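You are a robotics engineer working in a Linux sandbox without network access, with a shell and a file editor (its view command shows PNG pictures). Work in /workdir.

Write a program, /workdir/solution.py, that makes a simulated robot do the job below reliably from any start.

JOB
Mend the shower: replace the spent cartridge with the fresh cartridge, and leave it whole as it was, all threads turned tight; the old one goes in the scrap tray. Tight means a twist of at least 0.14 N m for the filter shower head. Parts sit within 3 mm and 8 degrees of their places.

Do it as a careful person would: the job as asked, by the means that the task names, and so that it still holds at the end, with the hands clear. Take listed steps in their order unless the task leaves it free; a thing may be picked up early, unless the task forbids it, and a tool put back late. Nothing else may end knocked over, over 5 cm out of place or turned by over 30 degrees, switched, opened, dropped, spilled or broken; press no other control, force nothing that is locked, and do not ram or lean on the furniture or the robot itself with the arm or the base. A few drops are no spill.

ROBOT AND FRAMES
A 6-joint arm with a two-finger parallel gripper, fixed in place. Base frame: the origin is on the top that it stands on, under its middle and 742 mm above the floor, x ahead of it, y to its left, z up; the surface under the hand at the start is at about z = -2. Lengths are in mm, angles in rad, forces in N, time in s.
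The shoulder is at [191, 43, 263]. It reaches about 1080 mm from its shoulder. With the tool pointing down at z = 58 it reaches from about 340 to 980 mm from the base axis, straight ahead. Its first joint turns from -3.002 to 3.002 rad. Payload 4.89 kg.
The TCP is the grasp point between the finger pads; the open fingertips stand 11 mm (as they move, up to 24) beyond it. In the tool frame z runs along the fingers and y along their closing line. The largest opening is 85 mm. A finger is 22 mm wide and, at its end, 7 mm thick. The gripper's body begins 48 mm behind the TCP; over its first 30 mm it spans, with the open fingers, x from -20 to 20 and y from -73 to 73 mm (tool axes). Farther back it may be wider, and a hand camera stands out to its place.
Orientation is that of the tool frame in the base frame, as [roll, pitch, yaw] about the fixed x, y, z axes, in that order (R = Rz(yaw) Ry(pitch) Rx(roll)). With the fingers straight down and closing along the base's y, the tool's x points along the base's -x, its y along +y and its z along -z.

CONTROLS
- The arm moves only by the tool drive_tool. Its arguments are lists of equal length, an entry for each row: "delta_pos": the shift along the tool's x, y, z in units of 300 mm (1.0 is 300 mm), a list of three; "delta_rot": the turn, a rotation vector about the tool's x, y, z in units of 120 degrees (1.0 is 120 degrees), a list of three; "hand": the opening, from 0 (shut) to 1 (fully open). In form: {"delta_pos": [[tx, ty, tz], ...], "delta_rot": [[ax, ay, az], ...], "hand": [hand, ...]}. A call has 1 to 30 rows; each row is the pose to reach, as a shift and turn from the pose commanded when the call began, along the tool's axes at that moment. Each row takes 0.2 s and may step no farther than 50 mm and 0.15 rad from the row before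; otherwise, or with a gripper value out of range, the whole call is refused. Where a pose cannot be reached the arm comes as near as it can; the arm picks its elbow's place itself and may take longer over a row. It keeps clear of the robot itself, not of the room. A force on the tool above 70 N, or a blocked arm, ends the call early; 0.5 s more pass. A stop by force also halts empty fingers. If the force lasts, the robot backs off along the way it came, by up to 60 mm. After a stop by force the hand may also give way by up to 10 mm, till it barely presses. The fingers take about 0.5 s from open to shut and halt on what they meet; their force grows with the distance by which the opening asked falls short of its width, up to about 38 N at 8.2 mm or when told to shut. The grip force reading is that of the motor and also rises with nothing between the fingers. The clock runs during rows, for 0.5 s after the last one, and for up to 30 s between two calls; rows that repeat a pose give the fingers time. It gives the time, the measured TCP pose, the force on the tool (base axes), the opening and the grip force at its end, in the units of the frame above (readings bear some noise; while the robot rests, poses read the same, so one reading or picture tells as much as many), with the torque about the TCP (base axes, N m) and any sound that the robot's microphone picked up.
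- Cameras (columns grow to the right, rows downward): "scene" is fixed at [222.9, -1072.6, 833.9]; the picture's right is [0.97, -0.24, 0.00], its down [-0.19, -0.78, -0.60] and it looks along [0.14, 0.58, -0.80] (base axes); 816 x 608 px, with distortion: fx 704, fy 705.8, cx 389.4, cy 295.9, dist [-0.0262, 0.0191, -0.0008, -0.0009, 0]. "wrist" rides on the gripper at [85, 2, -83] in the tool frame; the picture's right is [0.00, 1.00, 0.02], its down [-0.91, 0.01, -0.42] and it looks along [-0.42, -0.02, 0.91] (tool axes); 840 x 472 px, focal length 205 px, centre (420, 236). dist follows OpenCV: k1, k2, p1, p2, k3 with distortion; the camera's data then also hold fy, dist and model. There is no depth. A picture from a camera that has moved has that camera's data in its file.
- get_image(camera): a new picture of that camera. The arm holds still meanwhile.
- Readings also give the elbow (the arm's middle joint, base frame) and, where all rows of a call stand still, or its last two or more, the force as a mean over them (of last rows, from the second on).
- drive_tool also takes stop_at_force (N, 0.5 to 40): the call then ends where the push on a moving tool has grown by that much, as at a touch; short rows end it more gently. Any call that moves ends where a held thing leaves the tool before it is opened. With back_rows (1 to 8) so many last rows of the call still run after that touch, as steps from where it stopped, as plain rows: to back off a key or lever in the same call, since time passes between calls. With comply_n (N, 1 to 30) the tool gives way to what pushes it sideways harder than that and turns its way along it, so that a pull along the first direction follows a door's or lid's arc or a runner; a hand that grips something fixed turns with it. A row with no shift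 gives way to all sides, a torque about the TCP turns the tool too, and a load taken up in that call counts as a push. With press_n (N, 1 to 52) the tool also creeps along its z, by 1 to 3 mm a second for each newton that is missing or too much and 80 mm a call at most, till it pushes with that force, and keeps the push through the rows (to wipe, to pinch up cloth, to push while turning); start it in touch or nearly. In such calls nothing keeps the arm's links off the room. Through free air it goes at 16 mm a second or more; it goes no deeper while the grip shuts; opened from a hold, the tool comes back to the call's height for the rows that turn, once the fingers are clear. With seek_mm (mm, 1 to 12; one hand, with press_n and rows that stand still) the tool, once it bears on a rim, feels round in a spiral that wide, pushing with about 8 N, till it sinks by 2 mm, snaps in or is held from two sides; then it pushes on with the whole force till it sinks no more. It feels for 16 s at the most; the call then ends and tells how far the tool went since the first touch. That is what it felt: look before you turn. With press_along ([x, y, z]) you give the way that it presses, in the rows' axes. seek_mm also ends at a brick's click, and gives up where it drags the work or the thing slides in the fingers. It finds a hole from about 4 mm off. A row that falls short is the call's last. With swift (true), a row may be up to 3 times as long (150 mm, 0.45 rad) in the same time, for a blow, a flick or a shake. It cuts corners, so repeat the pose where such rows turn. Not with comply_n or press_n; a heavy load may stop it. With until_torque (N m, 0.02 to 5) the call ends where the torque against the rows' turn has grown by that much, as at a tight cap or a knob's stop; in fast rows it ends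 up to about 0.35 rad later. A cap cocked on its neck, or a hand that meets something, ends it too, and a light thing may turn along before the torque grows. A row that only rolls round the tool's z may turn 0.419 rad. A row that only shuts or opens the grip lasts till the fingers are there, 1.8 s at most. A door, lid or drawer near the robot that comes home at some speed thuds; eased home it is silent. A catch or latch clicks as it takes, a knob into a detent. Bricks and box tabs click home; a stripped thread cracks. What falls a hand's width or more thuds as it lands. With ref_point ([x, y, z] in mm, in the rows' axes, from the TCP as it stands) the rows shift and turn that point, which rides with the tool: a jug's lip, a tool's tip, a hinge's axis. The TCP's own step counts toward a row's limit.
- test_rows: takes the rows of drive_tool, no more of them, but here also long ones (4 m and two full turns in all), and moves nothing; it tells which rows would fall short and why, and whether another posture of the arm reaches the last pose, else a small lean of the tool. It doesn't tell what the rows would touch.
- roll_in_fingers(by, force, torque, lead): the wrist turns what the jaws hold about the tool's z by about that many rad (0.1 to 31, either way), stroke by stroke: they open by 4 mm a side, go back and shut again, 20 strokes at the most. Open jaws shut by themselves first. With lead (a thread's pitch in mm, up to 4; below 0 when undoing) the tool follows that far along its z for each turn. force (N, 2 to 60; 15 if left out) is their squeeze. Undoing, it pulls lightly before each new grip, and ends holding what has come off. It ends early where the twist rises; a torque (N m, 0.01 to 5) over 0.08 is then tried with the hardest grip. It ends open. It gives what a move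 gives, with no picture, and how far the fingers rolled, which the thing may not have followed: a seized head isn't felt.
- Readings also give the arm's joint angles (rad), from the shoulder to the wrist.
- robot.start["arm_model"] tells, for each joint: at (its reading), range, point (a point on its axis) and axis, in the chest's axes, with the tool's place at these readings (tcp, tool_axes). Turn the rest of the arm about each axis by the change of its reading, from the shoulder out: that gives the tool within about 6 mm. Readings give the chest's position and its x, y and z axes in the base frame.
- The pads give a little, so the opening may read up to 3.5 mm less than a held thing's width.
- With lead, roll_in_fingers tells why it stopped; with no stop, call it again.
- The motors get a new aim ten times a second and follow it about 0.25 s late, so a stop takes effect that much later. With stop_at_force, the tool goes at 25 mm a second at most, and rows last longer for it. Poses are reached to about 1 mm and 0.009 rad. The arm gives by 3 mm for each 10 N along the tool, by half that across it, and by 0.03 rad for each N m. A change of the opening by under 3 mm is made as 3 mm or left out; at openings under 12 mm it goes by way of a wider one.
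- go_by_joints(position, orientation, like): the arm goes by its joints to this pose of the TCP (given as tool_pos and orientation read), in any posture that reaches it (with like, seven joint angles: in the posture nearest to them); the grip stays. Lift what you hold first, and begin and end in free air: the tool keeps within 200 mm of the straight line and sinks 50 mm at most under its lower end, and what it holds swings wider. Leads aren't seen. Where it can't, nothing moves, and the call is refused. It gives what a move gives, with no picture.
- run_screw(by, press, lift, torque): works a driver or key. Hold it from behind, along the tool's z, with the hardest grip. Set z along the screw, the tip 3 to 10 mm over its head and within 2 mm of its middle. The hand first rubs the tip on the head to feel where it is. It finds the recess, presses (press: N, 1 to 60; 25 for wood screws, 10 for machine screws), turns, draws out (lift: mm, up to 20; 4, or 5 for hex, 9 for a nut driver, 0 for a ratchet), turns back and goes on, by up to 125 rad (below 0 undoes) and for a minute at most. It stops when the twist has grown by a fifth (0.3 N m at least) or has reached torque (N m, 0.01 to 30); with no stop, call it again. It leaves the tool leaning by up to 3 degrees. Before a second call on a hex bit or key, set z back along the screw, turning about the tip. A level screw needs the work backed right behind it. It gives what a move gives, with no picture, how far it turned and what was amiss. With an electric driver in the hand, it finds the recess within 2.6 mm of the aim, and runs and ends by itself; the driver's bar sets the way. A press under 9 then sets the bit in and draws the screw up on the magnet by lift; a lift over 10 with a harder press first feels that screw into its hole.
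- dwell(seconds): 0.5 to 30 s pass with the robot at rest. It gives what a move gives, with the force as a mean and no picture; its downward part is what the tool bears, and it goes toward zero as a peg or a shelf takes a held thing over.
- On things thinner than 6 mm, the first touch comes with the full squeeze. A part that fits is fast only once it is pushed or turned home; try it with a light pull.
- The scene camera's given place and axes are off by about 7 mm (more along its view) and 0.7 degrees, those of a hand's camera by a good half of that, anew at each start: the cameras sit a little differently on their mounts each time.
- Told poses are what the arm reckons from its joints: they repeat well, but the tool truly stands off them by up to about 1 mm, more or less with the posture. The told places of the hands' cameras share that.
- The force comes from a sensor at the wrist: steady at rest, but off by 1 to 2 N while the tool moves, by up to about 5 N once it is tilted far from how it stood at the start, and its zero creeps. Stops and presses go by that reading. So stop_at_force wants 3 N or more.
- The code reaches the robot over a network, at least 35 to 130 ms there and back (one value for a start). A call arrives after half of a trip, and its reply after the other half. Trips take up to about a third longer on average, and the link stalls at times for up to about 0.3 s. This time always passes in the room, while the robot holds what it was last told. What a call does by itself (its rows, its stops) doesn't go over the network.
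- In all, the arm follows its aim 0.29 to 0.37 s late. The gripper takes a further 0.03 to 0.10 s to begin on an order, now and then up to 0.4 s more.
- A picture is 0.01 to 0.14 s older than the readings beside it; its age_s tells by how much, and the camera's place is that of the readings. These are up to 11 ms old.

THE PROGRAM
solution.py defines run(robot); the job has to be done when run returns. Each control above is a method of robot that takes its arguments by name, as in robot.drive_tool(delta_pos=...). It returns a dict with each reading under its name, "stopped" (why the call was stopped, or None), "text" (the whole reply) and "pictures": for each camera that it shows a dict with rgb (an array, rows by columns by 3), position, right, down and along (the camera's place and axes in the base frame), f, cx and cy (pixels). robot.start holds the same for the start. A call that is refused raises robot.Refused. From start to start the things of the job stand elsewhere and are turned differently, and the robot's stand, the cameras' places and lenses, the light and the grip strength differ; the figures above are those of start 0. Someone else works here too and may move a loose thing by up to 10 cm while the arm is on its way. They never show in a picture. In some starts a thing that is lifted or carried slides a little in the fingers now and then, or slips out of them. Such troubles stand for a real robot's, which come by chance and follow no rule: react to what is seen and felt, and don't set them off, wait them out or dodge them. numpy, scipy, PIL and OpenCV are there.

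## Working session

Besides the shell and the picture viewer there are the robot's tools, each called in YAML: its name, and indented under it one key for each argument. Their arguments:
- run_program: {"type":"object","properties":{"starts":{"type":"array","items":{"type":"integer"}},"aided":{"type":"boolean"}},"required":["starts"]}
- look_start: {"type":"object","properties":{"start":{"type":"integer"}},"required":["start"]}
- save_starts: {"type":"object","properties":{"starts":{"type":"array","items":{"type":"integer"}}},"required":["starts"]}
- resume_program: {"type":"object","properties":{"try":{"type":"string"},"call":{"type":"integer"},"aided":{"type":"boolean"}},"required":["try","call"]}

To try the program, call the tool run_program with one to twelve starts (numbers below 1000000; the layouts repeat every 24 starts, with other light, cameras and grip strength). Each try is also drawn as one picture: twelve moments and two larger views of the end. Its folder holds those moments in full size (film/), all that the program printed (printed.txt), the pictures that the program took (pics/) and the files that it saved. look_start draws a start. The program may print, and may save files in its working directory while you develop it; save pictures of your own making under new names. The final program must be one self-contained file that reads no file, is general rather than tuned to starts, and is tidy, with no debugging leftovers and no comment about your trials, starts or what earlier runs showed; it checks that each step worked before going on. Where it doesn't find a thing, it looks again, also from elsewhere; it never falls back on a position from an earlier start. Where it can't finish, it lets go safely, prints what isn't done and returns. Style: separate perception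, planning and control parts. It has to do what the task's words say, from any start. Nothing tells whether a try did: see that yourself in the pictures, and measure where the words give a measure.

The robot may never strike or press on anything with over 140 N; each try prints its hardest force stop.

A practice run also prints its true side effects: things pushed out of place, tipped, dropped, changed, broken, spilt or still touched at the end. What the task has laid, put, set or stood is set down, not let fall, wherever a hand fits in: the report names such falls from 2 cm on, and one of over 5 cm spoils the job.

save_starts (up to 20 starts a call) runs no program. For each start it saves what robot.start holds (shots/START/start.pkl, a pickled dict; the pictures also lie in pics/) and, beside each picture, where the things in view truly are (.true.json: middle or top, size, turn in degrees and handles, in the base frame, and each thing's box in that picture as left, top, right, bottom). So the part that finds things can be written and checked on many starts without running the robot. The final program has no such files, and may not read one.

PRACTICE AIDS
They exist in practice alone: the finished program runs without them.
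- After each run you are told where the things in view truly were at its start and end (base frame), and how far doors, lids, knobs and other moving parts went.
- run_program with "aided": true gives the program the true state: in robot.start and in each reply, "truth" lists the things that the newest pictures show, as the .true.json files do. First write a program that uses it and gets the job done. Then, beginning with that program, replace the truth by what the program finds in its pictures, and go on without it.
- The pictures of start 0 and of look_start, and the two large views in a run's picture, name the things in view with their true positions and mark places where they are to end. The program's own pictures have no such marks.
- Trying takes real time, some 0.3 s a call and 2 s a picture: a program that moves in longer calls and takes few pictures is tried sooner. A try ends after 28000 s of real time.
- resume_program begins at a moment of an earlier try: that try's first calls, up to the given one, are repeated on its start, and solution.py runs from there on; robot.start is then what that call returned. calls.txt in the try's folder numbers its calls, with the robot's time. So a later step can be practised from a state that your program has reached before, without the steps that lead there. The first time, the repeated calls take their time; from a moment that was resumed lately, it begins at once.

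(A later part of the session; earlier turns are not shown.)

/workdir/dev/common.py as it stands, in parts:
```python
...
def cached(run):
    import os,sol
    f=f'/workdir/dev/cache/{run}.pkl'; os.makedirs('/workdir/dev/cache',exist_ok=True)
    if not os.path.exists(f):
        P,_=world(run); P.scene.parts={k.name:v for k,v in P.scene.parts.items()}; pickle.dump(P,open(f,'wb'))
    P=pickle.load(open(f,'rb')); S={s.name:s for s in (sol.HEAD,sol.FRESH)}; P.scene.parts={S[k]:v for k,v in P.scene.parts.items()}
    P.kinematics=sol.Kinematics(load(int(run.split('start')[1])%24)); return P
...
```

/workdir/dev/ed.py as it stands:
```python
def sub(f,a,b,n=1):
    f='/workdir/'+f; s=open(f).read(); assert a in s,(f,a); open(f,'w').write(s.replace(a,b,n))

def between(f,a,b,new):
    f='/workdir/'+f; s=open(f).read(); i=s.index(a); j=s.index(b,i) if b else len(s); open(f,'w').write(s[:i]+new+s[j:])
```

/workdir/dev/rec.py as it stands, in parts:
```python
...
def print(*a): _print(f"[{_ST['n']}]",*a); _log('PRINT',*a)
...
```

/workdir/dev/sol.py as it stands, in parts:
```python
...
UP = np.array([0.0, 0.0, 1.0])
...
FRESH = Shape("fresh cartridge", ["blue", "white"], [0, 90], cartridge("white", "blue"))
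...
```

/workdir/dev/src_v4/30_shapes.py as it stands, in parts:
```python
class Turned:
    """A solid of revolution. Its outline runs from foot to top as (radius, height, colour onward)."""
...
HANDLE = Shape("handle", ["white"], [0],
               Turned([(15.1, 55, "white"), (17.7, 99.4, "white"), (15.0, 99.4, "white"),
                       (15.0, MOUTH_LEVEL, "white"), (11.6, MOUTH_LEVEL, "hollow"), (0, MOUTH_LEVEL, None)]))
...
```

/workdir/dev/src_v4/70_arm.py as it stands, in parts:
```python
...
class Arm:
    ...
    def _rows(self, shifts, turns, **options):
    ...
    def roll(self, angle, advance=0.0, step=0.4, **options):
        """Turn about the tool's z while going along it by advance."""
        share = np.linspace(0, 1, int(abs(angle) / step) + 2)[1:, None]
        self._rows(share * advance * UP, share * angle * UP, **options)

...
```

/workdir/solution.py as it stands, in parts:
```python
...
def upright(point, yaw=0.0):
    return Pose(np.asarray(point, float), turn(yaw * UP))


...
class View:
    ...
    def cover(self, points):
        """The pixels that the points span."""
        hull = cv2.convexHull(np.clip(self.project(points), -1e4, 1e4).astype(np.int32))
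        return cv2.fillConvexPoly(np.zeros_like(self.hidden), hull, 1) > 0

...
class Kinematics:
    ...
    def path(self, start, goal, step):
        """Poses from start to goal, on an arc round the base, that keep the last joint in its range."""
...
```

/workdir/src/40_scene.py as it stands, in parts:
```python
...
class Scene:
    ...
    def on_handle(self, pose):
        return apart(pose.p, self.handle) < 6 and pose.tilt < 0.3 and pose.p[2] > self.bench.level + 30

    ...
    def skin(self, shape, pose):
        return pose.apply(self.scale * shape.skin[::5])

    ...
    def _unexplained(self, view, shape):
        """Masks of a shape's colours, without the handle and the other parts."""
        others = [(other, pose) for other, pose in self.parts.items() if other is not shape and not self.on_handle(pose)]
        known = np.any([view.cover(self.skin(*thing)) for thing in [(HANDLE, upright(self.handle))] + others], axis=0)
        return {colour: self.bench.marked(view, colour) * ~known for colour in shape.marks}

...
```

```bash
cd /workdir && cat src/30_shapes.py src/35_fit.py src/50_kin.py
```

```text
class Turned:
    """A solid of revolution. Its outline runs from foot to top as (radius, height, colour onward)."""

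    def __init__(self, outline, place=upright([0, 0, 0])):
        self.r, self.z = np.array([corner[:2] for corner in outline], float).T
        self.colours = np.array([corner[2] for corner in outline[:-1]])
        self.normals = unit(np.column_stack([np.diff(self.z), -np.diff(self.r)]))
        self.place = place

    def contains(self, points, margin):
        local = self.place.inverse().apply(points)
        radius = np.hypot(local[..., 0], local[..., 1])
        z = local[..., 2]
        return (radius < np.interp(z, self.z + 1e-6 * np.arange(len(self.z)), self.r, -99, -99) + margin)

    def edges(self, eye):
        """Points and tangents of the lines that show from the eye: rims, stripes and flanks."""
        eye = self.place.inverse().apply(eye)
        distance, toward = np.hypot(*eye[:2]), yaw_of(eye)
        points, tangents = [], []
        for i in range(1, len(self.r) - 1):
            angles = toward + np.linspace(-np.pi, np.pi, int(20 + 2 * self.r[i]), endpoint=False)
            facing = [n[0] * (distance * np.cos(angles - toward) - self.r[i]) + n[1] * (eye[2] - self.z[i]) > 0
                      for n in self.normals[i - 1:i + 1]]
            stripe = self.colours[i - 1] != self.colours[i]
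            angles = angles[facing[0] | facing[1] if stripe else facing[0] ^ facing[1]]
            c, s = np.cos(angles), np.sin(angles)
            points.append(np.column_stack([self.r[i] * c, self.r[i] * s, 0 * c + self.z[i]]))
            tangents.append(np.column_stack([-s, c, 0 * c]))
        for i, n in enumerate(self.normals):
            reach = n[0] * self.r[i] - n[1] * (eye[2] - self.z[i])
            if abs(reach) < n[0] * distance:
                for side in (-1, 1):
                    out = heading(toward + side * np.arccos(reach / (n[0] * distance)))
                    a, b = (self.r[j] * out + self.z[j] * UP for j in (i, i + 1))
                    count = int(np.linalg.norm(b - a) / 2.5)
                    points.append(a + (np.arange(count)[:, None] + 0.5) / max(count, 1) * (b - a))
                    tangents.append(np.tile(unit(b - a), (count, 1)))
        return self.place.apply(np.vstack(points)), np.vstack(tangents) @ self.place.R.T

    def skin(self, spacing):
        """Points spread over the surface, with their normals and colours."""
        for i, n in enumerate(self.normals):
            count = int(np.hypot(self.r[i + 1] - self.r[i], self.z[i + 1] - self.z[i]) / spacing + 0.4)
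            for share in (np.arange(count) + 0.5) / max(count, 1):
                r, z = (a[i] + share * (a[i + 1] - a[i]) for a in (self.r, self.z))
                for angle in np.linspace(0, 2 * np.pi, int(3 + 6 * r / spacing), endpoint=False):
                    out = heading(angle)
                    yield self.place.apply(r * out + z * UP), self.place.R @ (n[0] * out + n[1] * UP), self.colours[i]


class Shape:
    """A part made of solids of revolution, at its usual size, with its foot at the origin."""

    def __init__(self, name, marks, rests, *solids):
        """marks are the colours to know it by, the main one last; rests are the tilts it can lie at."""
        self.name, self.marks, self.rests, self.solids = name, marks, np.radians(rests), solids
        self.round = len(solids) == 1
        skin = [spot for solid in solids for spot in solid.skin(solids[0].r.max() / 4)]
        self.skin, self.normals, self.colours = (np.array(column) for column in zip(*skin))
        self.height = self.skin[:, 2].max()
        self.width = 2 * solids[0].r.max()
        self.sunk = -np.inf

    def reversal(self, scale):
        """The half turn after which the shape looks most like itself."""
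        if not self.round:
            return upright(np.zeros(3), np.pi)
        body = self.solids[0]
        return Pose(scale * body.z[body.r > 0.9 * body.r.max()].max() * UP, turn([np.pi, 0.0, 0.0]))

    def sunk_by(self, depth):
        """The same shape, of which only the part above this depth shows."""
        shape = copy(self)
        shape.sunk = depth
        return shape

    def contains(self, points, margin=-0.3):
        return np.any([solid.contains(points, margin) for solid in self.solids], axis=0)

    def _in_sight(self, points, eye):
        sight = points[:, None] + unit(eye - points)[:, None] * np.geomspace(1, 130, 36)[:, None]
        return ~self.contains(sight).any(axis=1) & (points[:, 2] > self.sunk)

    def edges(self, eye):
        points, tangents = (np.vstack(a) for a in zip(*(solid.edges(eye) for solid in self.solids)))
        seen = self._in_sight(points, eye)
        return points[seen], tangents[seen]

    def front(self, eye, colour):
        """Some of the skin's points of this colour that the eye sees."""
        points = self.skin[(self.colours == colour) & (np.sum(unit(eye - self.skin) * self.normals, axis=1) > 0.3)]
        points = points[::len(points) // 50 + 1]
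        return points[self._in_sight(points, eye)]

    def halo(self, eye):
        """Points that the eye sees just outside the shape."""
        outward = unit(np.array([heading(a) for a in np.linspace(0, 2 * np.pi, 25)]) @ turn_onto(UP, unit(eye)).T)
        skin = self.skin[self.skin[:, 2] > self.sunk]
        loop = skin[np.argmax(skin @ outward.T, axis=0)] + 5 * outward
        run = np.r_[0, np.cumsum(np.linalg.norm(np.diff(loop, axis=0), axis=1))]
        return np.column_stack([np.interp(np.linspace(0, run[-1], 40), run, column) for column in loop.T])

    def resting(self, place, scale, yaw=0.0, tilt=0.0, spin=0.0):
        """The pose in which it touches the level of place, with its middle over place."""
        rotation = turn(yaw * UP) @ turn([0.0, tilt, 0.0]) @ turn(spin * UP)
        middle = rotation @ (self.height / 2 * UP)
        return Pose(place - scale * at_height(middle, (self.skin @ rotation[2]).min()), rotation)


def cartridge(body, trim):
    return Turned([(0, 0, trim), (11.4, 0, trim), (11.4, 11, body), (11.4, 73, trim), (11.4, 79.9, body),
                   (11.4, 81.2, body), (7.3, 81.2, trim), (7.3, 87, trim), (0, 87, None)])


FRESH = Shape("fresh cartridge", ["blue", "white"], [0, 90], cartridge("white", "blue"))
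SPENT = Shape("spent cartridge", ["brown"], [0, 90], cartridge("brown", "brown"))
CAP = Shape("sieve cap", ["mesh", "orange"], [0, 90, 180],
            Turned([(0, 0, "orange"), (7.9, 0, "hollow"), (8.0, 0, "orange"), (11.8, 0, "orange"), (11.8, 12.1, "orange"),
                    (11.1, 12.8, "orange"), (8.4, 12.8, "mesh"), (0, 12.8, None)]))
HANDLE = Shape("handle", ["white"], [0],
               Turned([(15.1, 55, "white"), (17.7, 99.4, "white"), (15.0, 99.4, "white"),
                       (15.0, MOUTH_LEVEL, "white"), (11.6, MOUTH_LEVEL, "hollow"), (0, MOUTH_LEVEL, None)]))
HEAD = Shape("shower head", ["face", "white"], [0, 96, -96],
             Turned([(0, 0, "hollow"), (18.6, 0, "chrome"), (18.6, 6.5, "white"), (18.6, 46.5, "white"),
                     (13.2, 58, "white"), (0, 58, None)]),
             Turned([(0, -10.3, "face"), (30.1, -10.3, "white"), (32.5, -10.3, "white"), (33.9, -8.9, "white"),
                     (33.9, -0.8, "white"), (32.7, 5.1, "white"), (19.2, 13.1, "white"), (0, 13.1, None)],
                    Pose(np.array([0.4, 0.0, 82.2]), turn([0.0, -np.radians(100.8), 0.0]))))
SEAT_LEVELS = {FRESH: 46.5, SPENT: 46.5, CAP: 127.6, HEAD: 99.5}


def edge_offsets(view, pixels, normals, reach):
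    """How far along each normal the nearest clear edge lies, and how clear it is."""
    steps = np.arange(-reach - 1, reach + 1.01, 0.25)
    colours = np.sqrt(sample(view.smooth, pixels[:, None] + normals[:, None] * steps[:, None]) + 4)
    slope = ndimage.gaussian_filter1d(colours, 2.0, axis=1, order=1, mode="nearest") * 4
    strength = np.linalg.norm(slope, axis=2)
    left, middle, right = strength[:, :-2], strength[:, 1:-1], strength[:, 2:]
    steps = steps[1:-1]
    merit = np.minimum(middle, 1.0) * np.exp(-(steps / reach) ** 2)
    merit *= (middle > left) & (middle >= right) & (np.abs(steps) <= reach)
    best = (np.arange(len(pixels)), merit.argmax(axis=1))
    between = 0.5 * (left[best] - right[best]) / np.minimum(left[best] - 2 * middle[best] + right[best], -1e-9)
    clarity = np.clip((middle[best] - 0.15) / 0.45, 0, 1) * (merit[best] > 0)
    return steps[best[1]] + 0.25 * np.clip(between, -1, 1), clarity


def match_edges(shape, pose, scale, view, reach):
    """The shape's edge points in a picture: (points, found pixels, normals, clarity)."""
    points, tangents = shape.edges(pose.inverse().apply(view.camera.p) / scale)
    pixels = view.project(pose.apply(scale * points))
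    seen = view.unhidden(pixels)
    points, tangents, pixels = points[seen], tangents[seen], pixels[seen]
    if len(points) < 8:
        return None
    normals = unit(view.project(pose.apply(scale * (points + 0.1 * tangents))) - pixels)[:, ::-1] * [1, -1]
    offsets, clarity = edge_offsets(view, pixels, normals, reach)
    return points, pixels + normals * offsets[:, None], normals, clarity


@dataclass(frozen=True)
class Sighting:
    """Where a part is, its size against the usual one, and the share of its edges that agree."""
    pose: Pose
    scale: float
    support: float = 0.0


def best_of(sightings):
    return max(filter(None, sightings), key=lambda seen: seen.support, default=None)


def fit_edges(shape, guess, views, slack, frame=None, reaches=(4, 3, 2, 1.5)):
    """Move a shape till its edges lie on those in the pictures.

    slack gives the doubt in the guess: shifts along and turns about the axes of frame, and scale.
    """
    frame = frame or upright(guess.pose.p)
    slack = np.asarray(slack, float)
    free = slack > 0
    in_frame = frame.inverse() @ guess.pose

    def placed(x):
        change = np.zeros(7)
        change[free] = x * slack[free]
        return frame @ Pose(change[:3], turn(change[3:6])) @ in_frame, guess.scale + change[6]

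    def misses(x, matches):
        pose, scale = placed(x)
        return np.concatenate([np.sum((view.project(pose.apply(scale * points)) - found) * normals, axis=1)
                               for view, (points, found, normals, _) in matches])

    x = np.zeros(free.sum())
    for reach in reaches:
        matches = [(view, match_edges(shape, *placed(x), view, reach)) for view in views]
        matches = [(view, match) for view, match in matches if match is not None]
        if not matches:
            return replace(guess, support=0.0)
        clarity = np.concatenate([match[3] for _, match in matches])
        for _ in range(4):
            miss = misses(x, matches)
            slopes = np.column_stack([misses(x + 0.01 * e, matches) - miss for e in np.eye(len(x))]) / 0.01
            weighted = slopes.T * clarity / (1 + (miss / (0.35 * reach)) ** 2) ** 2
            x = x - np.linalg.solve(weighted @ slopes + np.eye(len(x)), weighted @ miss + x)
    support = np.mean((clarity > 0.1) & (np.abs(misses(x, matches)) < 0.8))
    return Sighting(*placed(x), float(support))


def likely_places(views, masks, cells, size, count=60):
    """The cells, well apart, at which the masks of all views show a thing of about this size."""
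    votes = 0.0
    for view, mask in zip(views, masks):
        span = size * view.focal[0] / (view.camera.p[2] - np.median(cells[:, 2]))
        window = np.ones((int(1.6 * span),) * 2, np.uint8)
        spots = cv2.morphologyEx(cv2.GaussianBlur(mask, (0, 0), span / 5), cv2.MORPH_TOPHAT, window)
        votes = votes + np.sqrt(np.clip(sample(spots, view.project(cells)), 0, None))
    places = []
    while not places or (len(places) < count and votes.max() > 0.3 * len(views)):
        places.append(cells[votes.argmax()])
        votes[np.linalg.norm(cells - places[-1], axis=1) < size + 10] = 0
    return np.array(places)


def guess_poses(shape, scale, views, masks, seeds, ground, plumb, count=10):
    """Poses in which a shape covers its colours and is not surrounded by them, by a random search round seeds.

    A place holds x and y of the shape's middle and the gap between the shape and the ground.
    """
    rng = np.random.default_rng(0)
    chosen = np.r_[0, rng.permutation(len(shape.skin))[:160]]
    middle = scale * shape.height / 2 * UP
    skin, normals, colours = scale * shape.skin[chosen] - middle, shape.normals[chosen], shape.colours[chosen]

    def middles(places, rotations):
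        lowest = np.einsum("nij,nj->ni", rotations, skin[np.argmin(rotations[:, 2] @ skin.T, axis=1)])
        return places + (ground(places + lowest) - lowest) * UP

    def agreement(places, rotations):
        total, places = -0.004 * np.minimum(places[:, 2], 20), middles(places, rotations)
        on, off = (places[:, None] + (skin + gap * normals) @ rotations.transpose(0, 2, 1) for gap in (0.0, 4.0))
        for view, marked in zip(views, masks):
            facing = np.einsum("ni,nij->nj", unit(view.camera.p - places), rotations) @ normals.T
            front, rim = (facing > 0.1) * np.isin(colours, shape.marks), np.exp(-(facing / 0.3) ** 2)
            pixels = view.project(on)
            inside = sum(sample(mask, pixels) * (colours == colour) for colour, mask in marked.items())
            outside = sample(marked[shape.marks[-1]], view.project(off))
            total += (np.sum(inside * front, axis=1) / (front.sum(axis=1) + 1)
                      - np.sum(outside * rim, axis=1) / (rim.sum(axis=1) + 1)) / len(views)
        return total

    def fittest(places, rotations, brood, kept):
        """The best of each brood of poses, in order of merit."""
        scores = [agreement(places[i:i + 500], rotations[i:i + 500]) for i in range(0, len(places), 500)]
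        scores = np.concatenate(scores).reshape(-1, brood)
        best = (np.argsort(-scores)[:, :kept] + brood * np.arange(len(scores))[:, None]).ravel()
        best = best[np.argsort(-scores.ravel()[best])]
        rivals = np.tril(cdist(places[best], places[best]) < shape.height / 2 + 10, -1).sum(axis=1)
        best = best[np.argsort(0.1 * np.log1p(rivals) - scores.ravel()[best])]
        return places[best], rotations[best]

    breadth = 60 if plumb else 200
    places = np.repeat(seeds, 3 * breadth, axis=0)
    angles = rng.uniform(0, 2 * np.pi, (len(places), 3))
    if plumb:
        angles[:, 1] = rng.choice(shape.rests[np.abs(np.sin(shape.rests)) < 0.1], len(places))
    rotations = Rotation.from_euler("zyz", angles).as_matrix()
    places = (places - np.einsum("nij,nj->ni", rotations, 0.8 * rng.choice(skin, len(places)))) * [1, 1, 0]
    places, rotations = fittest(places, rotations, 3 * breadth, breadth // 8)
    freedom = np.array([8, 8, 0, 0, 0, 0.8] if plumb else [8, 8, 5, 0.4, 0.4, 0.8])
    for spread, kept in zip(np.geomspace(1.0, 0.12, 18), np.geomspace(breadth, breadth // 4, 18).astype(int)):
        places, rotations = (np.repeat(values[:kept], 24, axis=0) for values in (places, rotations))
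        jolts = rng.normal(0, spread * freedom, (len(places), 6)) * (np.arange(len(places))[:, None] % 24 / 23)
        places = np.maximum(places + jolts[:, :3], [-np.inf, -np.inf, 0.0])
        places, rotations = fittest(places, rotations @ turn(jolts[:, 3:]), 24, 1)
    probes = np.array([0 * middle, 2 * middle, middle + [30.0 * (not shape.round), 0.0, 0.0]])
    poses = []
    for place, rotation in zip(middles(places, rotations), rotations):
        pose = Pose(place, rotation) @ upright(-middle)
        if all(np.abs(pose.apply(probes) - other.apply(probes)).max() > 5 for other in poses):
            poses.append(pose)
    return poses[:count] + [pose @ shape.reversal(scale) for pose in poses[:3] if not (plumb and shape.round)]


# ======================================================================================
# Planning
# ======================================================================================

class Kinematics:
    """The arm's model, to tell ahead which poses it reaches and how it stands there."""

    def __init__(self, start):
        model = start["arm_model"]
        chest = Pose(np.array(start["chest position"], float), np.array(start["chest axes"], float).T)
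        self.used = [i for i, axis in enumerate(model["axis"]) if np.linalg.norm(axis) > 0.5]
        self.zero = np.array(model["at"])[self.used]
        self.limits = np.array(model["range"])[self.used] + [JOINT_MARGIN, -JOINT_MARGIN]
        self.limits[[0, 2], 0] = POLE_ANGLE, LEAST_BEND
        self.points = chest.apply(np.array(model["point"])[self.used])
        self.axes = unit(np.array(model["axis"])[self.used] @ chest.R.T)
        self.tool = chest @ Pose(np.array(model["tcp"], float), turn(rotvec_of(np.array(model["tool_axes"]).T)))
        self.base = at_height(self.points[0], 0.0)

    def _forward(self, joints):
        """The tool's pose, and a point and the direction of each joint's axis."""
        motion, lines = upright(np.zeros(3)), []
        for point, axis, rotation in zip(self.points, self.axes, turn(self.axes * (joints - self.zero)[:, None])):
            lines.append((motion.apply(point), motion.R @ axis))
            motion = motion @ Pose(point - rotation @ point, rotation)
        return (motion @ self.tool, *np.array(lines).transpose(1, 0, 2))

    def solve(self, pose):
        """Joint angles that come nearest to a pose in the starting posture, and whether they will do."""
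        joints = self.zero.copy()
        joints[0] += wrap(yaw_of(pose.p - self.base) - yaw_of(self.tool.p - self.base))
        joints[-1] += wrap(self._forward(joints)[0].yaw - pose.yaw)
        for _ in range(20):
            now, points, axes = self._forward(joints)
            error = np.r_[pose.p - now.p, 300 * rotvec_of(pose.R @ now.R.T)]
            arrived = np.abs(error).max() < 0.2
            if arrived:
                break
            jacobian = np.hstack([np.cross(axes, now.p - points), 300 * axes]).T
            step = np.linalg.solve(jacobian.T @ jacobian + 25 * np.eye(6), jacobian.T @ error)
            joints = joints + step * min(1.0, 0.4 / np.abs(step).max())
            joints[:-1] = np.clip(joints, *self.limits.T)[:-1]
        joints[-1] = wrap(joints[-1])
        return joints, arrived and self.limits[-1, 0] < joints[-1] < self.limits[-1, 1]

    def reaches(self, *poses):
        return all(self.solve(pose)[1] for pose in poses)

    def underside(self, joints):
        """Points under and beside the forearm and the wrist."""
        chain = self._forward(joints)[1][2:]
        spine = np.vstack([np.linspace(a, b, 7) for a, b in zip(chain, chain[1:])])
        around = np.array([[0, 0, -60], [55, 0, -35], [-55, 0, -35], [0, 55, -35], [0, -55, -35]])
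        return (spine[:, None] + around).reshape(-1, 3)

    def outward(self, point):
        return unit(at_height(point - self.base, 0.0))

    def within_reach(self, pose):
        """The pose, drawn toward the middle of the arm's range as far as it takes to reach it."""
        easy = self.base + EASY_REACH * heading(np.clip(yaw_of(pose.p - self.base), -1.0, 1.0))
        for share in np.linspace(0, 1, 41):
            nearer = pose.shifted(share * at_height(easy - pose.p, 0.0))
            if self.reaches(nearer):
                return nearer
        raise Trouble("a place is out of the arm's reach")

    def easy_yaw(self, point):
        """The tool's yaw at which the last joint is in the middle of its range."""
        yaw = yaw_of(-self.outward(point))
        return yaw + self.solve(self.within_reach(Pose(np.asarray(point, float), pointing_down(yaw))))[0][-1]

    def path(self, start, goal, step):
        """Poses from start to goal, on an arc round the base, that keep the last joint in its range."""
        swing = turn_onto(start.axis, goal.axis)
        roll = rotvec_of((swing @ start.R).T @ goal.R)[2]
        change = self.solve(goal)[0] - self.solve(start)[0]
        roll += 2 * np.pi * np.round((change[-1] - change[0] - roll) / (2 * np.pi))
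        bearing = yaw_of(start.p - self.base)
        sweep = wrap(yaw_of(goal.p - self.base) - bearing)
        first, last = (np.array([apart(pose.p, self.base), pose.p[2]]) for pose in (start, goal))
        length = np.hypot(np.linalg.norm(last - first), sweep * max(first[0], last[0]))
        count = int(max(length / step, np.hypot(np.linalg.norm(rotvec_of(swing)), roll) / 0.14)) + 1
        poses = []
        for share in np.arange(1, count + 1) / count:
            radius, z = first + share * (last - first)
            poses.append(Pose(self.base + radius * heading(bearing + share * sweep) + z * UP,
                              turn(share * rotvec_of(swing)) @ start.R @ turn(share * roll * UP)))
        return poses

    def survey_poses(self, mat):
        """Poses high over the mat that differ enough in roll, place and lean to calibrate the camera."""
        middle = mat.centre + SURVEY_LEVEL * UP
        yaw = self.easy_yaw(middle)
        poses = self.poses_round(middle)
        for along in (heading(mat.yaw), -heading(mat.yaw)):
            poses.append(Pose(middle + 170 * along, pointing_down(yaw)))
            poses.append(Pose(middle + 60 * along, turn_onto(UP, unit(UP + 0.45 * along)) @ pointing_down(yaw)))
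        return [self.within_reach(pose) for pose in poses]

    def poses_round(self, point):
        """Poses at a point with the camera on four sides of it."""
        yaw = self.easy_yaw(point)
        return [self.within_reach(Pose(point, pointing_down(yaw + roll))) for roll in (2.4, 0.8, -2.4, -0.8)]
```

```bash
cd /workdir && cp -r src dev/src_v5 && cat > /tmp/e.py <<'EOF'
import sys; sys.path.insert(0,'dev')
from ed import *
sub('src/30_shapes.py','''            Turned([(0, 0, "orange"), (7.9, 0, "hollow"), (8.0, 0, "orange"), (11.8, 0, "orange"), (11.8, 12.1, "orange"),
                    (11.1, 12.8, "orange"), (8.4, 12.8, "mesh"), (0, 12.8, None)]))''',
'''            Turned([(0, 0, "orange"), (7.9, 0, "hollow"), (8.0, 0, "orange"), (11.8, 0, "orange"),
                    (11.8, 12.1, "orange"), (11.1, 12.8, "orange"), (8.4, 12.8, "mesh"), (0, 12.8, None)]))''')
sub('src/40_scene.py','''        others = [(other, pose) for other, pose in self.parts.items() if other is not shape and not self.on_handle(pose)]
        known = np.any([view.cover(self.skin(*thing)) for thing in [(HANDLE, upright(self.handle))] + others], axis=0)''',
'''        loose = [(other, pose) for other, pose in self.parts.items() if other is not shape and not self.on_handle(pose)]
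        known = np.any([view.cover(self.skin(*thing)) for thing in [(HANDLE, upright(self.handle))] + loose], axis=0)''')
sub('src/30_shapes.py','''        return (radius < np.interp(z, self.z + 1e-6 * np.arange(len(self.z)), self.r, -99, -99) + margin)''',
'''        return radius < np.interp(z, self.z + 1e-6 * np.arange(len(self.z)), self.r, -99, -99) + margin''')
EOF
python /tmp/e.py; dev/build.sh; awk 'length>120{print FILENAME": "FNR}' solution.py
cat > dev/unused.py <<'EOF'
import ast,re,collections
s=open('/workdir/solution.py').read(); t=ast.parse(s)
defs=[]
for n in ast.walk(t):
    if isinstance(n,(ast.FunctionDef,ast.ClassDef)): defs.append(n.name)
    if isinstance(n,(ast.Import,ast.ImportFrom)): defs+= [a.asname or a.name for a in n.names]
for n in t.body:
    if isinstance(n,ast.Assign): defs+=[x.id for x in n.targets if isinstance(x,ast.Name)]
for n in ast.walk(t):
    if isinstance(n,ast.Attribute) and isinstance(n.ctx,ast.Store): defs.append(n.attr)
loads=collections.Counter()
for n in ast.walk(t):
    if isinstance(n,ast.Name) and isinstance(n.ctx,ast.Load): loads[n.id]+=1
    if isinstance(n,ast.Attribute) and isinstance(n.ctx,ast.Load): loads[n.attr]+=1
print('unused',sorted({d for d in defs if not loads[d]}))
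for f in ast.walk(t):
    if isinstance(f,ast.FunctionDef):
        st={n.id for n in ast.walk(f) if isinstance(n,ast.Name) and isinstance(n.ctx,ast.Store)}|{a.arg for a in f.args.args}
        ld={n.id for n in ast.walk(f) if isinstance(n,ast.Name) and isinstance(n.ctx,ast.Load)}
        if st-ld-{'_','self'}: print(f.name,st-ld-{'_','self'})
import builtins
known=set(defs)|set(dir(builtins))
for f in t.body:
    st={n.id for n in ast.walk(f) if isinstance(n,ast.Name) and isinstance(n.ctx,ast.Store)}|{a.arg for a in ast.walk(f) if isinstance(a,ast.arg)}|{h.name for h in ast.walk(f) if isinstance(h,ast.ExceptHandler)}
    ld={n.id for n in ast.walk(f) if isinstance(n,ast.Name) and isinstance(n.ctx,ast.Load)}
    if ld-st-known: print('undefined',ld-st-known)
EOF
python dev/unused.py; grep -n "advance" solution.py
```

```text
unused ['__init__', '__matmul__']
1490:    def roll(self, angle, advance=0.0, step=0.4, **options):
1491:        """Turn about the tool's z while going along it by advance."""
1493:        self._rows(share * advance * UP, share * angle * UP, **options)
```

```bash
cd /workdir/dev && cat dry.py | head -60; timeout 560 python dry.py 0 2>&1 | cut -c1-200 | tail -30
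```

```text
from common import *; from sol import *
import os,time
np.set_printoptions(precision=0)
def dry(run,lying):
    P=cached(run); s=P.scene; k=P.kinematics; o=[]; w=0; b=s.bench; yaw0=s.parts[HEAD].yaw
    def take(sh,m):
        c=P.grip(sh,0,m,[])
        if not c: raise Trouble("nogrip")
        g,t=c; return Load.taken(sh,g,s.parts.pop(sh),t)
    def bring(sh):
        r=''
        for i in range(6):
            Y=P.YAWS if sh.round else [yaw0]
            l=take(sh,lambda l:200*abs(l.lean)+P.unwieldiness(l,Y[0])); r+=f'{np.degrees(l.lean):.0f}'+'*'*GRIPS[sh].index(l.grip)
            if P.onto_handle(l,Y,0): return r
            p=P.parking(l,0,[]); r+=f'>{np.degrees(p.tilt):.0f} '
            s.parts[sh]=sh.resting(b.ground(middle_of(sh,p).p),s.scale,yaw_of(p.axis),min(sh.rests,key=lambda t:abs(t-p.tilt))) if sh.round else p
        return r+'LOOP'
    try:
        for sh in (HEAD,CAP):
            l=take(sh,lambda l:100*abs(l.lean))
            if sh is HEAD: s.parts.update({CAP:s.seat(CAP),SPENT:s.seat(SPENT)})
            s.parts[sh]=P.parking(l,w,[]); o.append(f'{np.degrees(l.lean):.0f}')
        A=P.laying_leans(SPENT) or [0]; l=take(SPENT,lambda l:200*np.abs(np.subtract(A,l.lean)).min()); p=P.into_tray(l,w); o.append(np.degrees(A)); o.append(f'spent {np.degrees(l.lean):.0f} tilt {np.degrees(p.tilt):.0f} gap {b.tray.depth_of(s.skin(SPENT,p)).min():.0f} z {s.skin(SPENT,p)[:,2].min()-b.level:.0f}')
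        if lying:
            o=[]; rng=np.random.default_rng(int(run.split('start')[1])); keep=dict(s.parts)
            for sh,t in ((FRESH,90),(HEAD,96),(HEAD,-96),(CAP,180)):
                G=b.grid[(b.room(b.grid)>sh.height/2+12)&(b.mat.depth_of(b.grid)>20)]; q=G[rng.integers(len(G))]
                s.parts={sh:sh.resting(q,s.scale,rng.uniform(0,6.3),np.radians(t))}
                try: o.append(bring(sh))
                except Trouble as e: o.append(f'FAIL {str(e)[:15]} r{apart(q,k.base):.0f} L{b.leaflet.inverse().apply(q)[1]:.0f}')
        else:
            for sh in (FRESH,CAP,HEAD): o.append(bring(sh)); s.parts[sh]=s.seat(sh)
    except Trouble as t: o.append(str(t))
    print(run[9:],*o,sep=' | ',flush=True)
for f in sorted(os.listdir('cache')):
    if f[9:-4] in sys.argv[2:] or len(sys.argv)<3: dry(f[:-4],sys.argv[1]=='1')
6 | -0 | -0 | [ 37.  46. -46.  55. -55.  83. -83.] | spent 37 tilt 82 gap 27 z 4 | -9 | -0 | -0
7 | -0 | -0 | [ 37.  46. -46.  55. -55.  83. -83.] | spent 37 tilt 82 gap 22 z 4 | -0 | -0 | -0
8 | -0 | -0 | [ 37.  46. -46.  55. -55.  83. -83.] | spent 37 tilt 82 gap 28 z 4 | -0 | -0 | -0
9 | -0 | -0 | [ 37.  46. -46.  55. -55.  83. -83.] | spent 37 tilt 82 gap 18 z 4 | -0 | -0 | -0
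12 | -0 | -0 | [ 37.  46. -46.  55. -55.  83. -83.] | spent 37 tilt 82 gap 35 z 4 | -0 | -0 | -0
17 | -0 | -0 | [ 46. -46.  55. -55.  83. -83.] | spent -46 tilt 82 gap 26 z 4 | -0 | -0 | -0
18 | -0 | -0 | [ 55. -55.] | spent -56 tilt 82 gap 31 z 4 | 9 | -0 | -0
14 | -0 | -0 | [ 37.  46. -46.  55. -55.  83. -83.] | spent 37 tilt 82 gap 19 z 4 | -9 | -0 | -0
16 | -0 | -0 | [ 37.  46. -46.  55. -55.  83. -83.] | spent 37 tilt 82 gap 25 z 4 | -0 | -0 | -0
19 | -0 | -0 | [ 37.  46. -46.  55. -55.  83. -83.] | spent 37 tilt 82 gap 26 z 4 | -0 | -0 | -0
21 | -0 | -0 | [ 46. -46.  55. -55.  83. -83.] | spent -46 tilt 82 gap 26 z 4 | -0 | -0 | -0
22 | -0 | -0 | [ 37.  46. -46.  55. -55.  83. -83.] | spent 37 tilt 82 gap 35 z 4 | -0 | -0 | -0
23 | -0 | -0 | [ 37.  46. -46.  55. -55.  83. -83.] | spent 37 tilt 82 gap 32 z 4 | -0 | -0 | -0
35 | -0 | -0 | [ 46.  55. -55.  83. -83.] | spent 46 tilt 82 gap 23 z 4 | 9 | -0 | -0
44 | -0 | -0 | [ 37.  46. -46.  55. -55.  83. -83.] | spent 37 tilt 82 gap 30 z 4 | -9 | -0 | -0
27 | -0 | -0 | [ 37.  46. -46.  55. -55.  83. -83.] | spent 37 tilt 82 gap 30 z 4 | -0 | -0 | -0
28 | -0 | -0 | [ 37.  46. -46.  55. -55.  83. -83.] | spent 37 tilt 82 gap 24 z 4 | -0 | -0 | -0
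29 | -0 | -0 | [ 37.  46. -46.  55. -55.  83. -83.] | spent 37 tilt 82 gap 28 z 4 | -129>90 37>0 -0 | -0 | -0
37 | -0 | -0 | [ 37.  46. -46.  55. -55.  83. -83.] | spent 37 tilt 82 gap 26 z 4 | -0 | -0 | -0
59 | -0 | -0 | [ 46. -46.  55. -55.  83. -83.] | spent -46 tilt 77 gap 26 z 5 | 9 | -0 | -0
25 | -0 | -0 | [ 37.  46. -46.  55. -55.  83. -83.] | spent 37 tilt 82 gap 26 z 4 | -9 | -0 | -0
36 | -0 | -0 | [ 37.  46. -46.  55. -55.  83. -83.] | spent 37 tilt 82 gap 36 z 4 | -0 | -0 | -0
39 | -0 | -0 | [ 37.  46. -46.  55. -55.  83. -83.] | spent 37 tilt 82 gap 32 z 4 | -0 | -0 | -0
46 | -0 | -0 | [ 37.  46. -46.  55. -55.  83. -83.] | spent 37 tilt 82 gap 34 z 4 | -0 | -0 | -0
65 | -0 | -0 | [ 46. -46.  55. -55.  83. -83.] | spent -46 tilt 82 gap 25 z 4 | -0 | -0 | -0
67 | -0 | -0 | [ 37.  46. -46.  55. -55.  83. -83.] | spent 37 tilt 82 gap 27 z 4 | -0 | -0 | -0
69 | -0 | -0 | [ 46. -46.  55. -55.  83. -83.] | spent -46 tilt 82 gap 27 z 4 | -0 | -0 | -0
67 | -0 | -0 | [ 37.  46. -46.  55. -55.  83. -83.] | spent 37 tilt 82 gap 27 z 4 | -0 | -0 | -0
75 | -0 | -0 | [ 37.  46. -46.  55. -55.  83. -83.] | spent 37 tilt 82 gap 30 z 4 | -0 | -0 | -0
85 | -0 | -0 | [ 37.  46. -46.  55. -55.  83. -83.] | spent 37 tilt 82 gap 26 z 4 | -0 | -0 | -0
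```

```bash
cd /workdir && cat > /tmp/e.py <<'EOF'
import sys; sys.path.insert(0,'dev')
from ed import *
sub('src/70_arm.py','''    def roll(self, angle, advance=0.0, step=0.4, **options):
        """Turn about the tool's z while going along it by advance."""
        share = np.linspace(0, 1, int(abs(angle) / step) + 2)[1:, None]
        self._rows(share * advance * UP, share * angle * UP, **options)''','''    def roll(self, angle, step=0.4, **options):
        """Turn about the tool's z."""
        turns = np.linspace(0, angle, int(abs(angle) / step) + 2)[1:, None] * UP
        self._rows(np.zeros_like(turns), turns, **options)''')
EOF
python /tmp/e.py; grep -n "\.roll(" src/*.py; dev/build.sh; cd dev; ls cache | grep 29; python - <<'EOF'
from common import *; from sol import *
import os
for f in os.listdir('cache'):
    if f.endswith('start29.pkl'):
        P=cached(f[:-4]); s=P.scene; print(f, s.parts[FRESH].p, np.degrees(s.parts[FRESH].tilt), s.bench.level, os.path.getmtime('cache/'+f))
EOF
ls -la --time-style=full-iso cache | awk '{print $6,$7,$9}' | tail -40 | cut -c1-16,30-; cat sm.py
```

```text
src/90_job.py:34:            arm.roll(kinematics.solve(tool)[0][-1] - kinematics.solve(arm.pose)[0][-1])
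src/90_job.py:61:            arm.roll(-angle, step=min(0.25, 0.6 * angle), press_n=4, press_along=[0, 0, -1])
src/90_job.py:231:                arm.roll(0.01)
src/90_job.py:240:                arm.roll(min(angle, 28 * step), step=step, press_n=5, until_torque=0.12)
023_start29.pkl
029_start25.pkl
029_start36.pkl
029_start39.pkl
029_start46.pkl
023_start29.pkl [ 261.76 -446.69  103.36] 162.1388221432207 2.5675363345304163 1799109461.6723144
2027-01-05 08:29 .
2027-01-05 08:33 ..
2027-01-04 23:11 015_start1.pkl
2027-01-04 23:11 015_start10.pkl
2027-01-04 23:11 015_start11.pkl
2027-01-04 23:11 015_start13.pkl
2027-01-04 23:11 015_start2.pkl
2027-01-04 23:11 015_start3.pkl
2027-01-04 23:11 015_start4.pkl
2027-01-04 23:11 015_start5.pkl
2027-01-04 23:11 015_start6.pkl
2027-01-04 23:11 015_start7.pkl
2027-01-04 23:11 015_start8.pkl
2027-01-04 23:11 015_start9.pkl
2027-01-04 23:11 021_start12.pkl
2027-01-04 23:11 021_start17.pkl
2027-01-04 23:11 021_start18.pkl
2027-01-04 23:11 022_start14.pkl
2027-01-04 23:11 022_start16.pkl
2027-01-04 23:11 022_start19.pkl
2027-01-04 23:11 022_start21.pkl
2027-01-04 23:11 022_start22.pkl
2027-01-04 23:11 022_start23.pkl
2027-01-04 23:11 022_start35.pkl
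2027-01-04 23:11 022_start44.pkl
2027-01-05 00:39 023_start27.pkl
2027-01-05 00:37 023_start28.pkl
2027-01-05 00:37 023_start29.pkl
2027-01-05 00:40 023_start37.pkl
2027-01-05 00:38 023_start59.pkl
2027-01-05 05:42 029_start25.pkl
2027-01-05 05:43 029_start36.pkl
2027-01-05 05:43 029_start39.pkl
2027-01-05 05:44 029_start46.pkl
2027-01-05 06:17 030_start65.pkl
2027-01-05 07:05 031_start67.pkl
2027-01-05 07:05 031_start69.pkl
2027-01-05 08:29 033_start67.pkl
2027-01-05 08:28 033_start75.pkl
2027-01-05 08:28 033_start85.pkl
import sys,re,glob
for r in sorted(glob.glob(f'/workdir/runs/{sys.argv[1]}_start*')):
    t=open(r+'/trace.txt').read(); g=lambda p:re.findall(p,t)
    sup=sorted((float(b),a) for a,b in g(r'find (\w+) .* sup ([\d.]+)'))[:2]
    print(r.split('start')[1],'askew',*g(r'ASKEW (\S+)'),'end',*g(r'END yaw off (.*)'),'| tw',*g(r'DONE screw.* (\S+)'),'| low',*g(r'lower \w+ \w+ (\S+)'),'| sup',*[f'{a}:{b}' for b,a in sup],'| srch',*[a+':'+b for a,b in g(r'search (\w+) \w+ \d (\S+)')][:8],'| slid',*g(r'SLID (\w+)'),'| real',*g(r'real (\d+)'))
```

run_program:
  starts: [100,101,102,103,104,105,106,107,108,109,110,111]

```text
start 100: the program ran to its end; ended at 600 s after 334 calls; force stops 0; side effects: none; picture: runs/034_start100/film.png
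truly, at the start (base frame, mm): clamped shower handle middle [266.0, -483.0, 60.0], turned -79.0 degrees; fresh cartridge middle [282.0, -321.0, 49.0], turned 8.0 degrees; filter shower head middle [266.0, -483.0, 164.0], turned 37.0 degrees; scrap tray top [211.0, -773.0, 9.0], turned -84.0 degrees
truly, at the end (base frame, mm): clamped shower handle middle [267.0, -483.0, 60.0], turned -79.0 degrees; filter shower head middle [267.0, -483.0, 163.0], turned -74.0 degrees; spent cartridge middle [215.0, -750.0, 21.0], turned 110.0 degrees; scrap tray top [209.0, -772.0, 9.0], turned -85.0 degrees; shower kit board middle [247.0, -560.0, 16.0], turned -90.0 degrees; shower filter leaflet middle [546.0, -588.0, 130.0], turned -94.0 degrees
The shower is mended.

start 101: the program ran to its end; ended at 689 s after 362 calls; force stops 0; side effects: none; picture: runs/034_start101/film.png
truly, at the start (base frame, mm): clamped shower handle middle [278.0, -503.0, 56.0], turned -85.0 degrees; fresh cartridge middle [371.0, -235.0, 45.0], turned 177.0 degrees; filter shower head middle [278.0, -503.0, 162.0], turned 44.0 degrees; scrap tray top [350.0, -728.0, 5.0], turned 8.0 degrees; shower filter leaflet middle [631.0, -379.0, 126.0], turned -79.0 degrees
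truly, at the end (base frame, mm): clamped shower handle middle [278.0, -503.0, 56.0], turned -85.0 degrees; filter shower head middle [278.0, -503.0, 161.0], turned -84.0 degrees; spent cartridge middle [349.0, -726.0, 16.0], turned 113.0 degrees; scrap tray top [350.0, -728.0, 5.0], turned 8.0 degrees; shower kit board middle [345.0, -480.0, 12.0], turned -84.0 degrees; scrap tray middle [350.0, -728.0, 15.0], turned 8.0 degrees
The shower is mended.

start 102: the program ran to its end; ended at 563 s after 308 calls; force stops 0; side effects: none; picture: runs/034_start102/film.png
truly, at the start (base frame, mm): clamped shower handle middle [432.0, -98.0, 60.0], turned -44.0 degrees; fresh cartridge middle [394.0, 74.0, 48.0], turned 173.0 degrees; filter shower head middle [432.0, -98.0, 168.0], turned 101.0 degrees; scrap tray top [632.0, -347.0, 7.0], turned 113.0 degrees; shower kit board middle [518.0, -142.0, 14.0], turned -51.0 degrees; shower filter leaflet middle [726.0, 54.0, 128.0], turned -49.0 degrees
truly, at the end (base frame, mm): clamped shower handle middle [432.0, -98.0, 60.0], turned -44.0 degrees; filter shower head middle [432.0, -98.0, 167.0], turned -45.0 degrees; spent cartridge middle [629.0, -347.0, 19.0], turned -157.0 degrees; scrap tray top [632.0, -347.0, 7.0], turned 113.0 degrees; shower kit board middle [518.0, -142.0, 14.0], turned -51.0 degrees; shower filter leaflet middle [726.0, 54.0, 128.0], turned -49.0 degrees
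The shower is mended.

start 103: the program ran to its end; ended at 714 s after 398 calls; force stops 0; side effects: none; picture: runs/034_start103/film.png
truly, at the start (base frame, mm): clamped shower handle middle [405.0, -462.0, 57.0], turned -37.0 degrees; fresh cartridge middle [311.0, -289.0, 46.0], turned 30.0 degrees; filter shower head middle [405.0, -462.0, 166.0], turned -37.0 degrees; scrap tray top [393.0, -696.0, 4.0], turned -34.0 degrees
truly, at the end (base frame, mm): clamped shower handle middle [405.0, -463.0, 57.0], turned -37.0 degrees; filter shower head middle [405.0, -463.0, 166.0], turned -40.0 degrees; spent cartridge middle [402.0, -695.0, 16.0], turned 85.0 degrees; scrap tray top [393.0, -696.0, 4.0], turned -34.0 degrees; shower kit board middle [386.0, -440.0, 11.0], turned -78.0 degrees; shower filter leaflet middle [679.0, -416.0, 125.0], turned -80.0 degrees; scrap tray middle [393.0, -696.0, 15.0], turned -34.0 degrees
The shower is mended.

start 104: the program ran to its end; ended at 563 s after 293 calls; force stops 0; side effects: none; picture: runs/034_start104/film.png
truly, at the start (base frame, mm): clamped shower handle middle [326.0, -525.0, 58.0], turned -74.0 degrees; fresh cartridge middle [356.0, -287.0, 47.0], turned -158.0 degrees; filter shower head middle [326.0, -525.0, 163.0], turned 141.0 degrees; scrap tray top [342.0, -769.0, 7.0], turned 59.0 degrees
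truly, at the end (base frame, mm): clamped shower handle middle [326.0, -525.0, 58.0], turned -74.0 degrees; filter shower head middle [326.0, -525.0, 161.0], turned -70.0 degrees; spent cartridge middle [351.0, -765.0, 19.0], turned 119.0 degrees; scrap tray top [342.0, -769.0, 7.0], turned 59.0 degrees; shower kit board middle [348.0, -538.0, 14.0], turned -87.0 degrees; shower filter leaflet middle [632.0, -503.0, 128.0], turned -85.0 degrees; scrap tray middle [342.0, -769.0, 19.0], turned 59.0 degrees
The shower is mended.

start 105: the program ran to its end; ended at 686 s after 387 calls; force stops 0; side effects: none; picture: runs/034_start105/film.png
truly, at the start (base frame, mm): clamped shower handle middle [391.0, -453.0, 57.0], turned -61.0 degrees; fresh cartridge middle [352.0, -235.0, 46.0], turned 168.0 degrees; filter shower head middle [391.0, -453.0, 164.0], turned -61.0 degrees; scrap tray top [404.0, -713.0, 4.0], turned -172.0 degrees; shower filter leaflet middle [663.0, -447.0, 125.0], turned -79.0 degrees
truly, at the end (base frame, mm): clamped shower handle middle [391.0, -453.0, 57.0], turned -61.0 degrees; filter shower head middle [391.0, -453.0, 164.0], turned -62.0 degrees; spent cartridge middle [405.0, -692.0, 16.0], turned 113.0 degrees; scrap tray top [404.0, -713.0, 4.0], turned -172.0 degrees; shower kit board middle [381.0, -476.0, 11.0], turned -80.0 degrees; shower filter leaflet middle [663.0, -447.0, 125.0], turned -79.0 degrees; scrap tray middle [404.0, -713.0, 15.0], turned -172.0 degrees
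The shower is mended.

start 106: the program ran to its end; ended at 777 s after 408 calls; force stops 0; side effects: none; picture: runs/034_start106/film.png
truly, at the start (base frame, mm): clamped shower handle middle [373.0, -446.0, 57.0], turned -76.0 degrees; fresh cartridge middle [361.0, -134.0, 46.0], turned -44.0 degrees; filter shower head middle [373.0, -446.0, 166.0], turned -76.0 degrees; scrap tray top [393.0, -644.0, 4.0], turned -145.0 degrees; shower filter leaflet middle [652.0, -337.0, 125.0], turned -79.0 degrees; shower kit board middle [361.0, -388.0, 11.0], turned -79.0 degrees
truly, at the end (base frame, mm): clamped shower handle middle [373.0, -446.0, 57.0], turned -76.0 degrees; filter shower head middle [373.0, -446.0, 166.0], turned -76.0 degrees; spent cartridge middle [387.0, -630.0, 16.0], turned 138.0 degrees; scrap tray top [393.0, -644.0, 4.0], turned -145.0 degrees; shower kit board middle [361.0, -388.0, 11.0], turned -79.0 degrees; scrap tray middle [393.0, -644.0, 14.0], turned -145.0 degrees; shower filter leaflet middle [652.0, -337.0, 125.0], turned -79.0 degrees
Trying again: the sieve cap is no longer where it was.
The shower is mended.

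start 107: the program ran to its end; ended at 636 s after 329 calls; force stops 0; side effects: none; picture: runs/034_start107/film.png
truly, at the start (base frame, mm): clamped shower handle middle [891.0, -186.0, -51.0], turned 104.0 degrees; fresh cartridge middle [912.0, -406.0, -61.0], turned -157.0 degrees; filter shower head middle [891.0, -186.0, 53.0], turned 98.0 degrees; scrap tray top [971.0, 72.0, -100.0], turned 159.0 degrees; brown hand towel middle [327.0, -72.0, 1.0], its own corners [[472.0, 174.0, 2.0], [155.0, 151.0, 2.0], [186.0, -309.0, 2.0], [503.0, -287.0, 2.0]], 100% lying open; shower filter leaflet middle [674.0, -110.0, 21.0], turned 94.0 degrees
truly, at the end (base frame, mm): clamped shower handle middle [891.0, -186.0, -51.0], turned 103.0 degrees; filter shower head middle [891.0, -186.0, 50.0], turned 104.0 degrees; spent cartridge middle [974.0, 59.0, -89.0], turned -156.0 degrees; scrap tray top [971.0, 72.0, -100.0], turned 159.0 degrees; shower filter leaflet middle [674.0, -110.0, 21.0], turned 94.0 degrees; shower kit board middle [955.0, -145.0, -94.0], turned 93.0 degrees; scrap tray middle [971.0, 72.0, -90.0], turned 159.0 degrees
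The shower is mended.

start 108: the program ran to its end; ended at 643 s after 386 calls; force stops 0; side effects: none; picture: runs/034_start108/film.png
truly, at the start (base frame, mm): clamped shower handle middle [332.0, -405.0, 51.0], turned -80.0 degrees; fresh cartridge middle [411.0, -182.0, 40.0], turned 47.0 degrees; filter shower head middle [332.0, -405.0, 152.0], turned -80.0 degrees; scrap tray top [456.0, -699.0, 2.0], turned 32.0 degrees
truly, at the end (base frame, mm): clamped shower handle middle [332.0, -404.0, 51.0], turned -79.0 degrees; filter shower head middle [332.0, -404.0, 152.0], turned -76.0 degrees; spent cartridge middle [460.0, -703.0, 13.0], turned -58.0 degrees; scrap tray top [456.0, -699.0, 2.0], turned 32.0 degrees; shower kit board middle [420.0, -463.0, 8.0], turned -77.0 degrees
The shower is mended.

start 109: the program ran to its end; ended at 680 s after 354 calls; force stops 0; side effects: none; picture: runs/034_start109/film.png
truly, at the start (base frame, mm): clamped shower handle middle [876.0, 1.0, -50.0], turned 120.0 degrees; fresh cartridge middle [934.0, -138.0, -61.0], turned -175.0 degrees; filter shower head middle [876.0, 1.0, 61.0], turned 128.0 degrees; scrap tray top [956.0, 210.0, -102.0], turned -122.0 degrees
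truly, at the end (base frame, mm): clamped shower handle middle [877.0, 1.0, -50.0], turned 119.0 degrees; filter shower head middle [877.0, 1.0, 58.0], turned 117.0 degrees; spent cartridge middle [960.0, 218.0, -90.0], turned -2.0 degrees; scrap tray top [957.0, 210.0, -102.0], turned -122.0 degrees; shower filter leaflet middle [644.0, -39.0, 19.0], turned 93.0 degrees; shower kit board middle [926.0, -25.0, -95.0], turned 93.0 degrees; scrap tray middle [957.0, 210.0, -91.0], turned -122.0 degrees
Trying again: the spent cartridge did not come along (stopped in row 7: the held thing left the tool; the commanded pose is now the measured one).
Trying again: the sieve cap is no longer where it was.
The shower is mended.

start 110: the program ran to its end; ended at 622 s after 351 calls; force stops 0; side effects: none; picture: runs/034_start110/film.png
truly, at the start (base frame, mm): clamped shower handle middle [310.0, -372.0, 54.0], turned -56.0 degrees; fresh cartridge middle [325.0, -241.0, 43.0], turned -149.0 degrees; filter shower head middle [310.0, -372.0, 161.0], turned 129.0 degrees; scrap tray top [374.0, -695.0, 3.0], turned -97.0 degrees
truly, at the end (base frame, mm): clamped shower handle middle [310.0, -372.0, 54.0], turned -56.0 degrees; filter shower head middle [310.0, -372.0, 159.0], turned -57.0 degrees; spent cartridge middle [376.0, -682.0, 14.0], turned 83.0 degrees; scrap tray top [374.0, -696.0, 3.0], turned -97.0 degrees; shower kit board middle [385.0, -448.0, 9.0], turned -82.0 degrees; shower filter leaflet middle [663.0, -386.0, 124.0], turned -82.0 degrees
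The shower is mended.

start 111: the program ran to its end; ended at 1126 s after 619 calls; force stops 0; side effects: none; picture: runs/034_start111/film.png
truly, at the start (base frame, mm): clamped shower handle middle [342.0, -354.0, 59.0], turned -147.0 degrees; fresh cartridge middle [358.0, -233.0, 47.0], turned -150.0 degrees; filter shower head middle [342.0, -354.0, 170.0], turned 161.0 degrees; scrap tray top [423.0, -706.0, 6.0], turned -129.0 degrees; shower kit board middle [376.0, -466.0, 13.0], turned -78.0 degrees; scrap tray middle [423.0, -706.0, 17.0], turned -129.0 degrees
truly, at the end (base frame, mm): clamped shower handle middle [342.0, -356.0, 59.0], turned -149.0 degrees; filter shower head middle [342.0, -356.0, 167.0], turned -150.0 degrees; spent cartridge middle [422.0, -706.0, 18.0], turned -51.0 degrees; scrap tray top [424.0, -710.0, 6.0], turned -126.0 degrees; shower kit board middle [377.0, -466.0, 13.0], turned -78.0 degrees; shower filter leaflet middle [670.0, -409.0, 127.0], turned -80.0 degrees
The shower is mended.
```

```bash
cd /workdir; cp solution.py dev/solution_034.py; ls runs/034_start111; grep -c . runs/034_start111/calls.txt; tail -5 runs/034_start111/calls.txt | cut -c1-250
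```

```text
calls.txt
film
film.png
pics
printed.txt
solution.py
619
615 1117.8 s get_image
616 1122.2 s drive_tool
617 1122.3 s get_image
618 1123.6 s drive_tool
619 1126.1 s drive_tool
```

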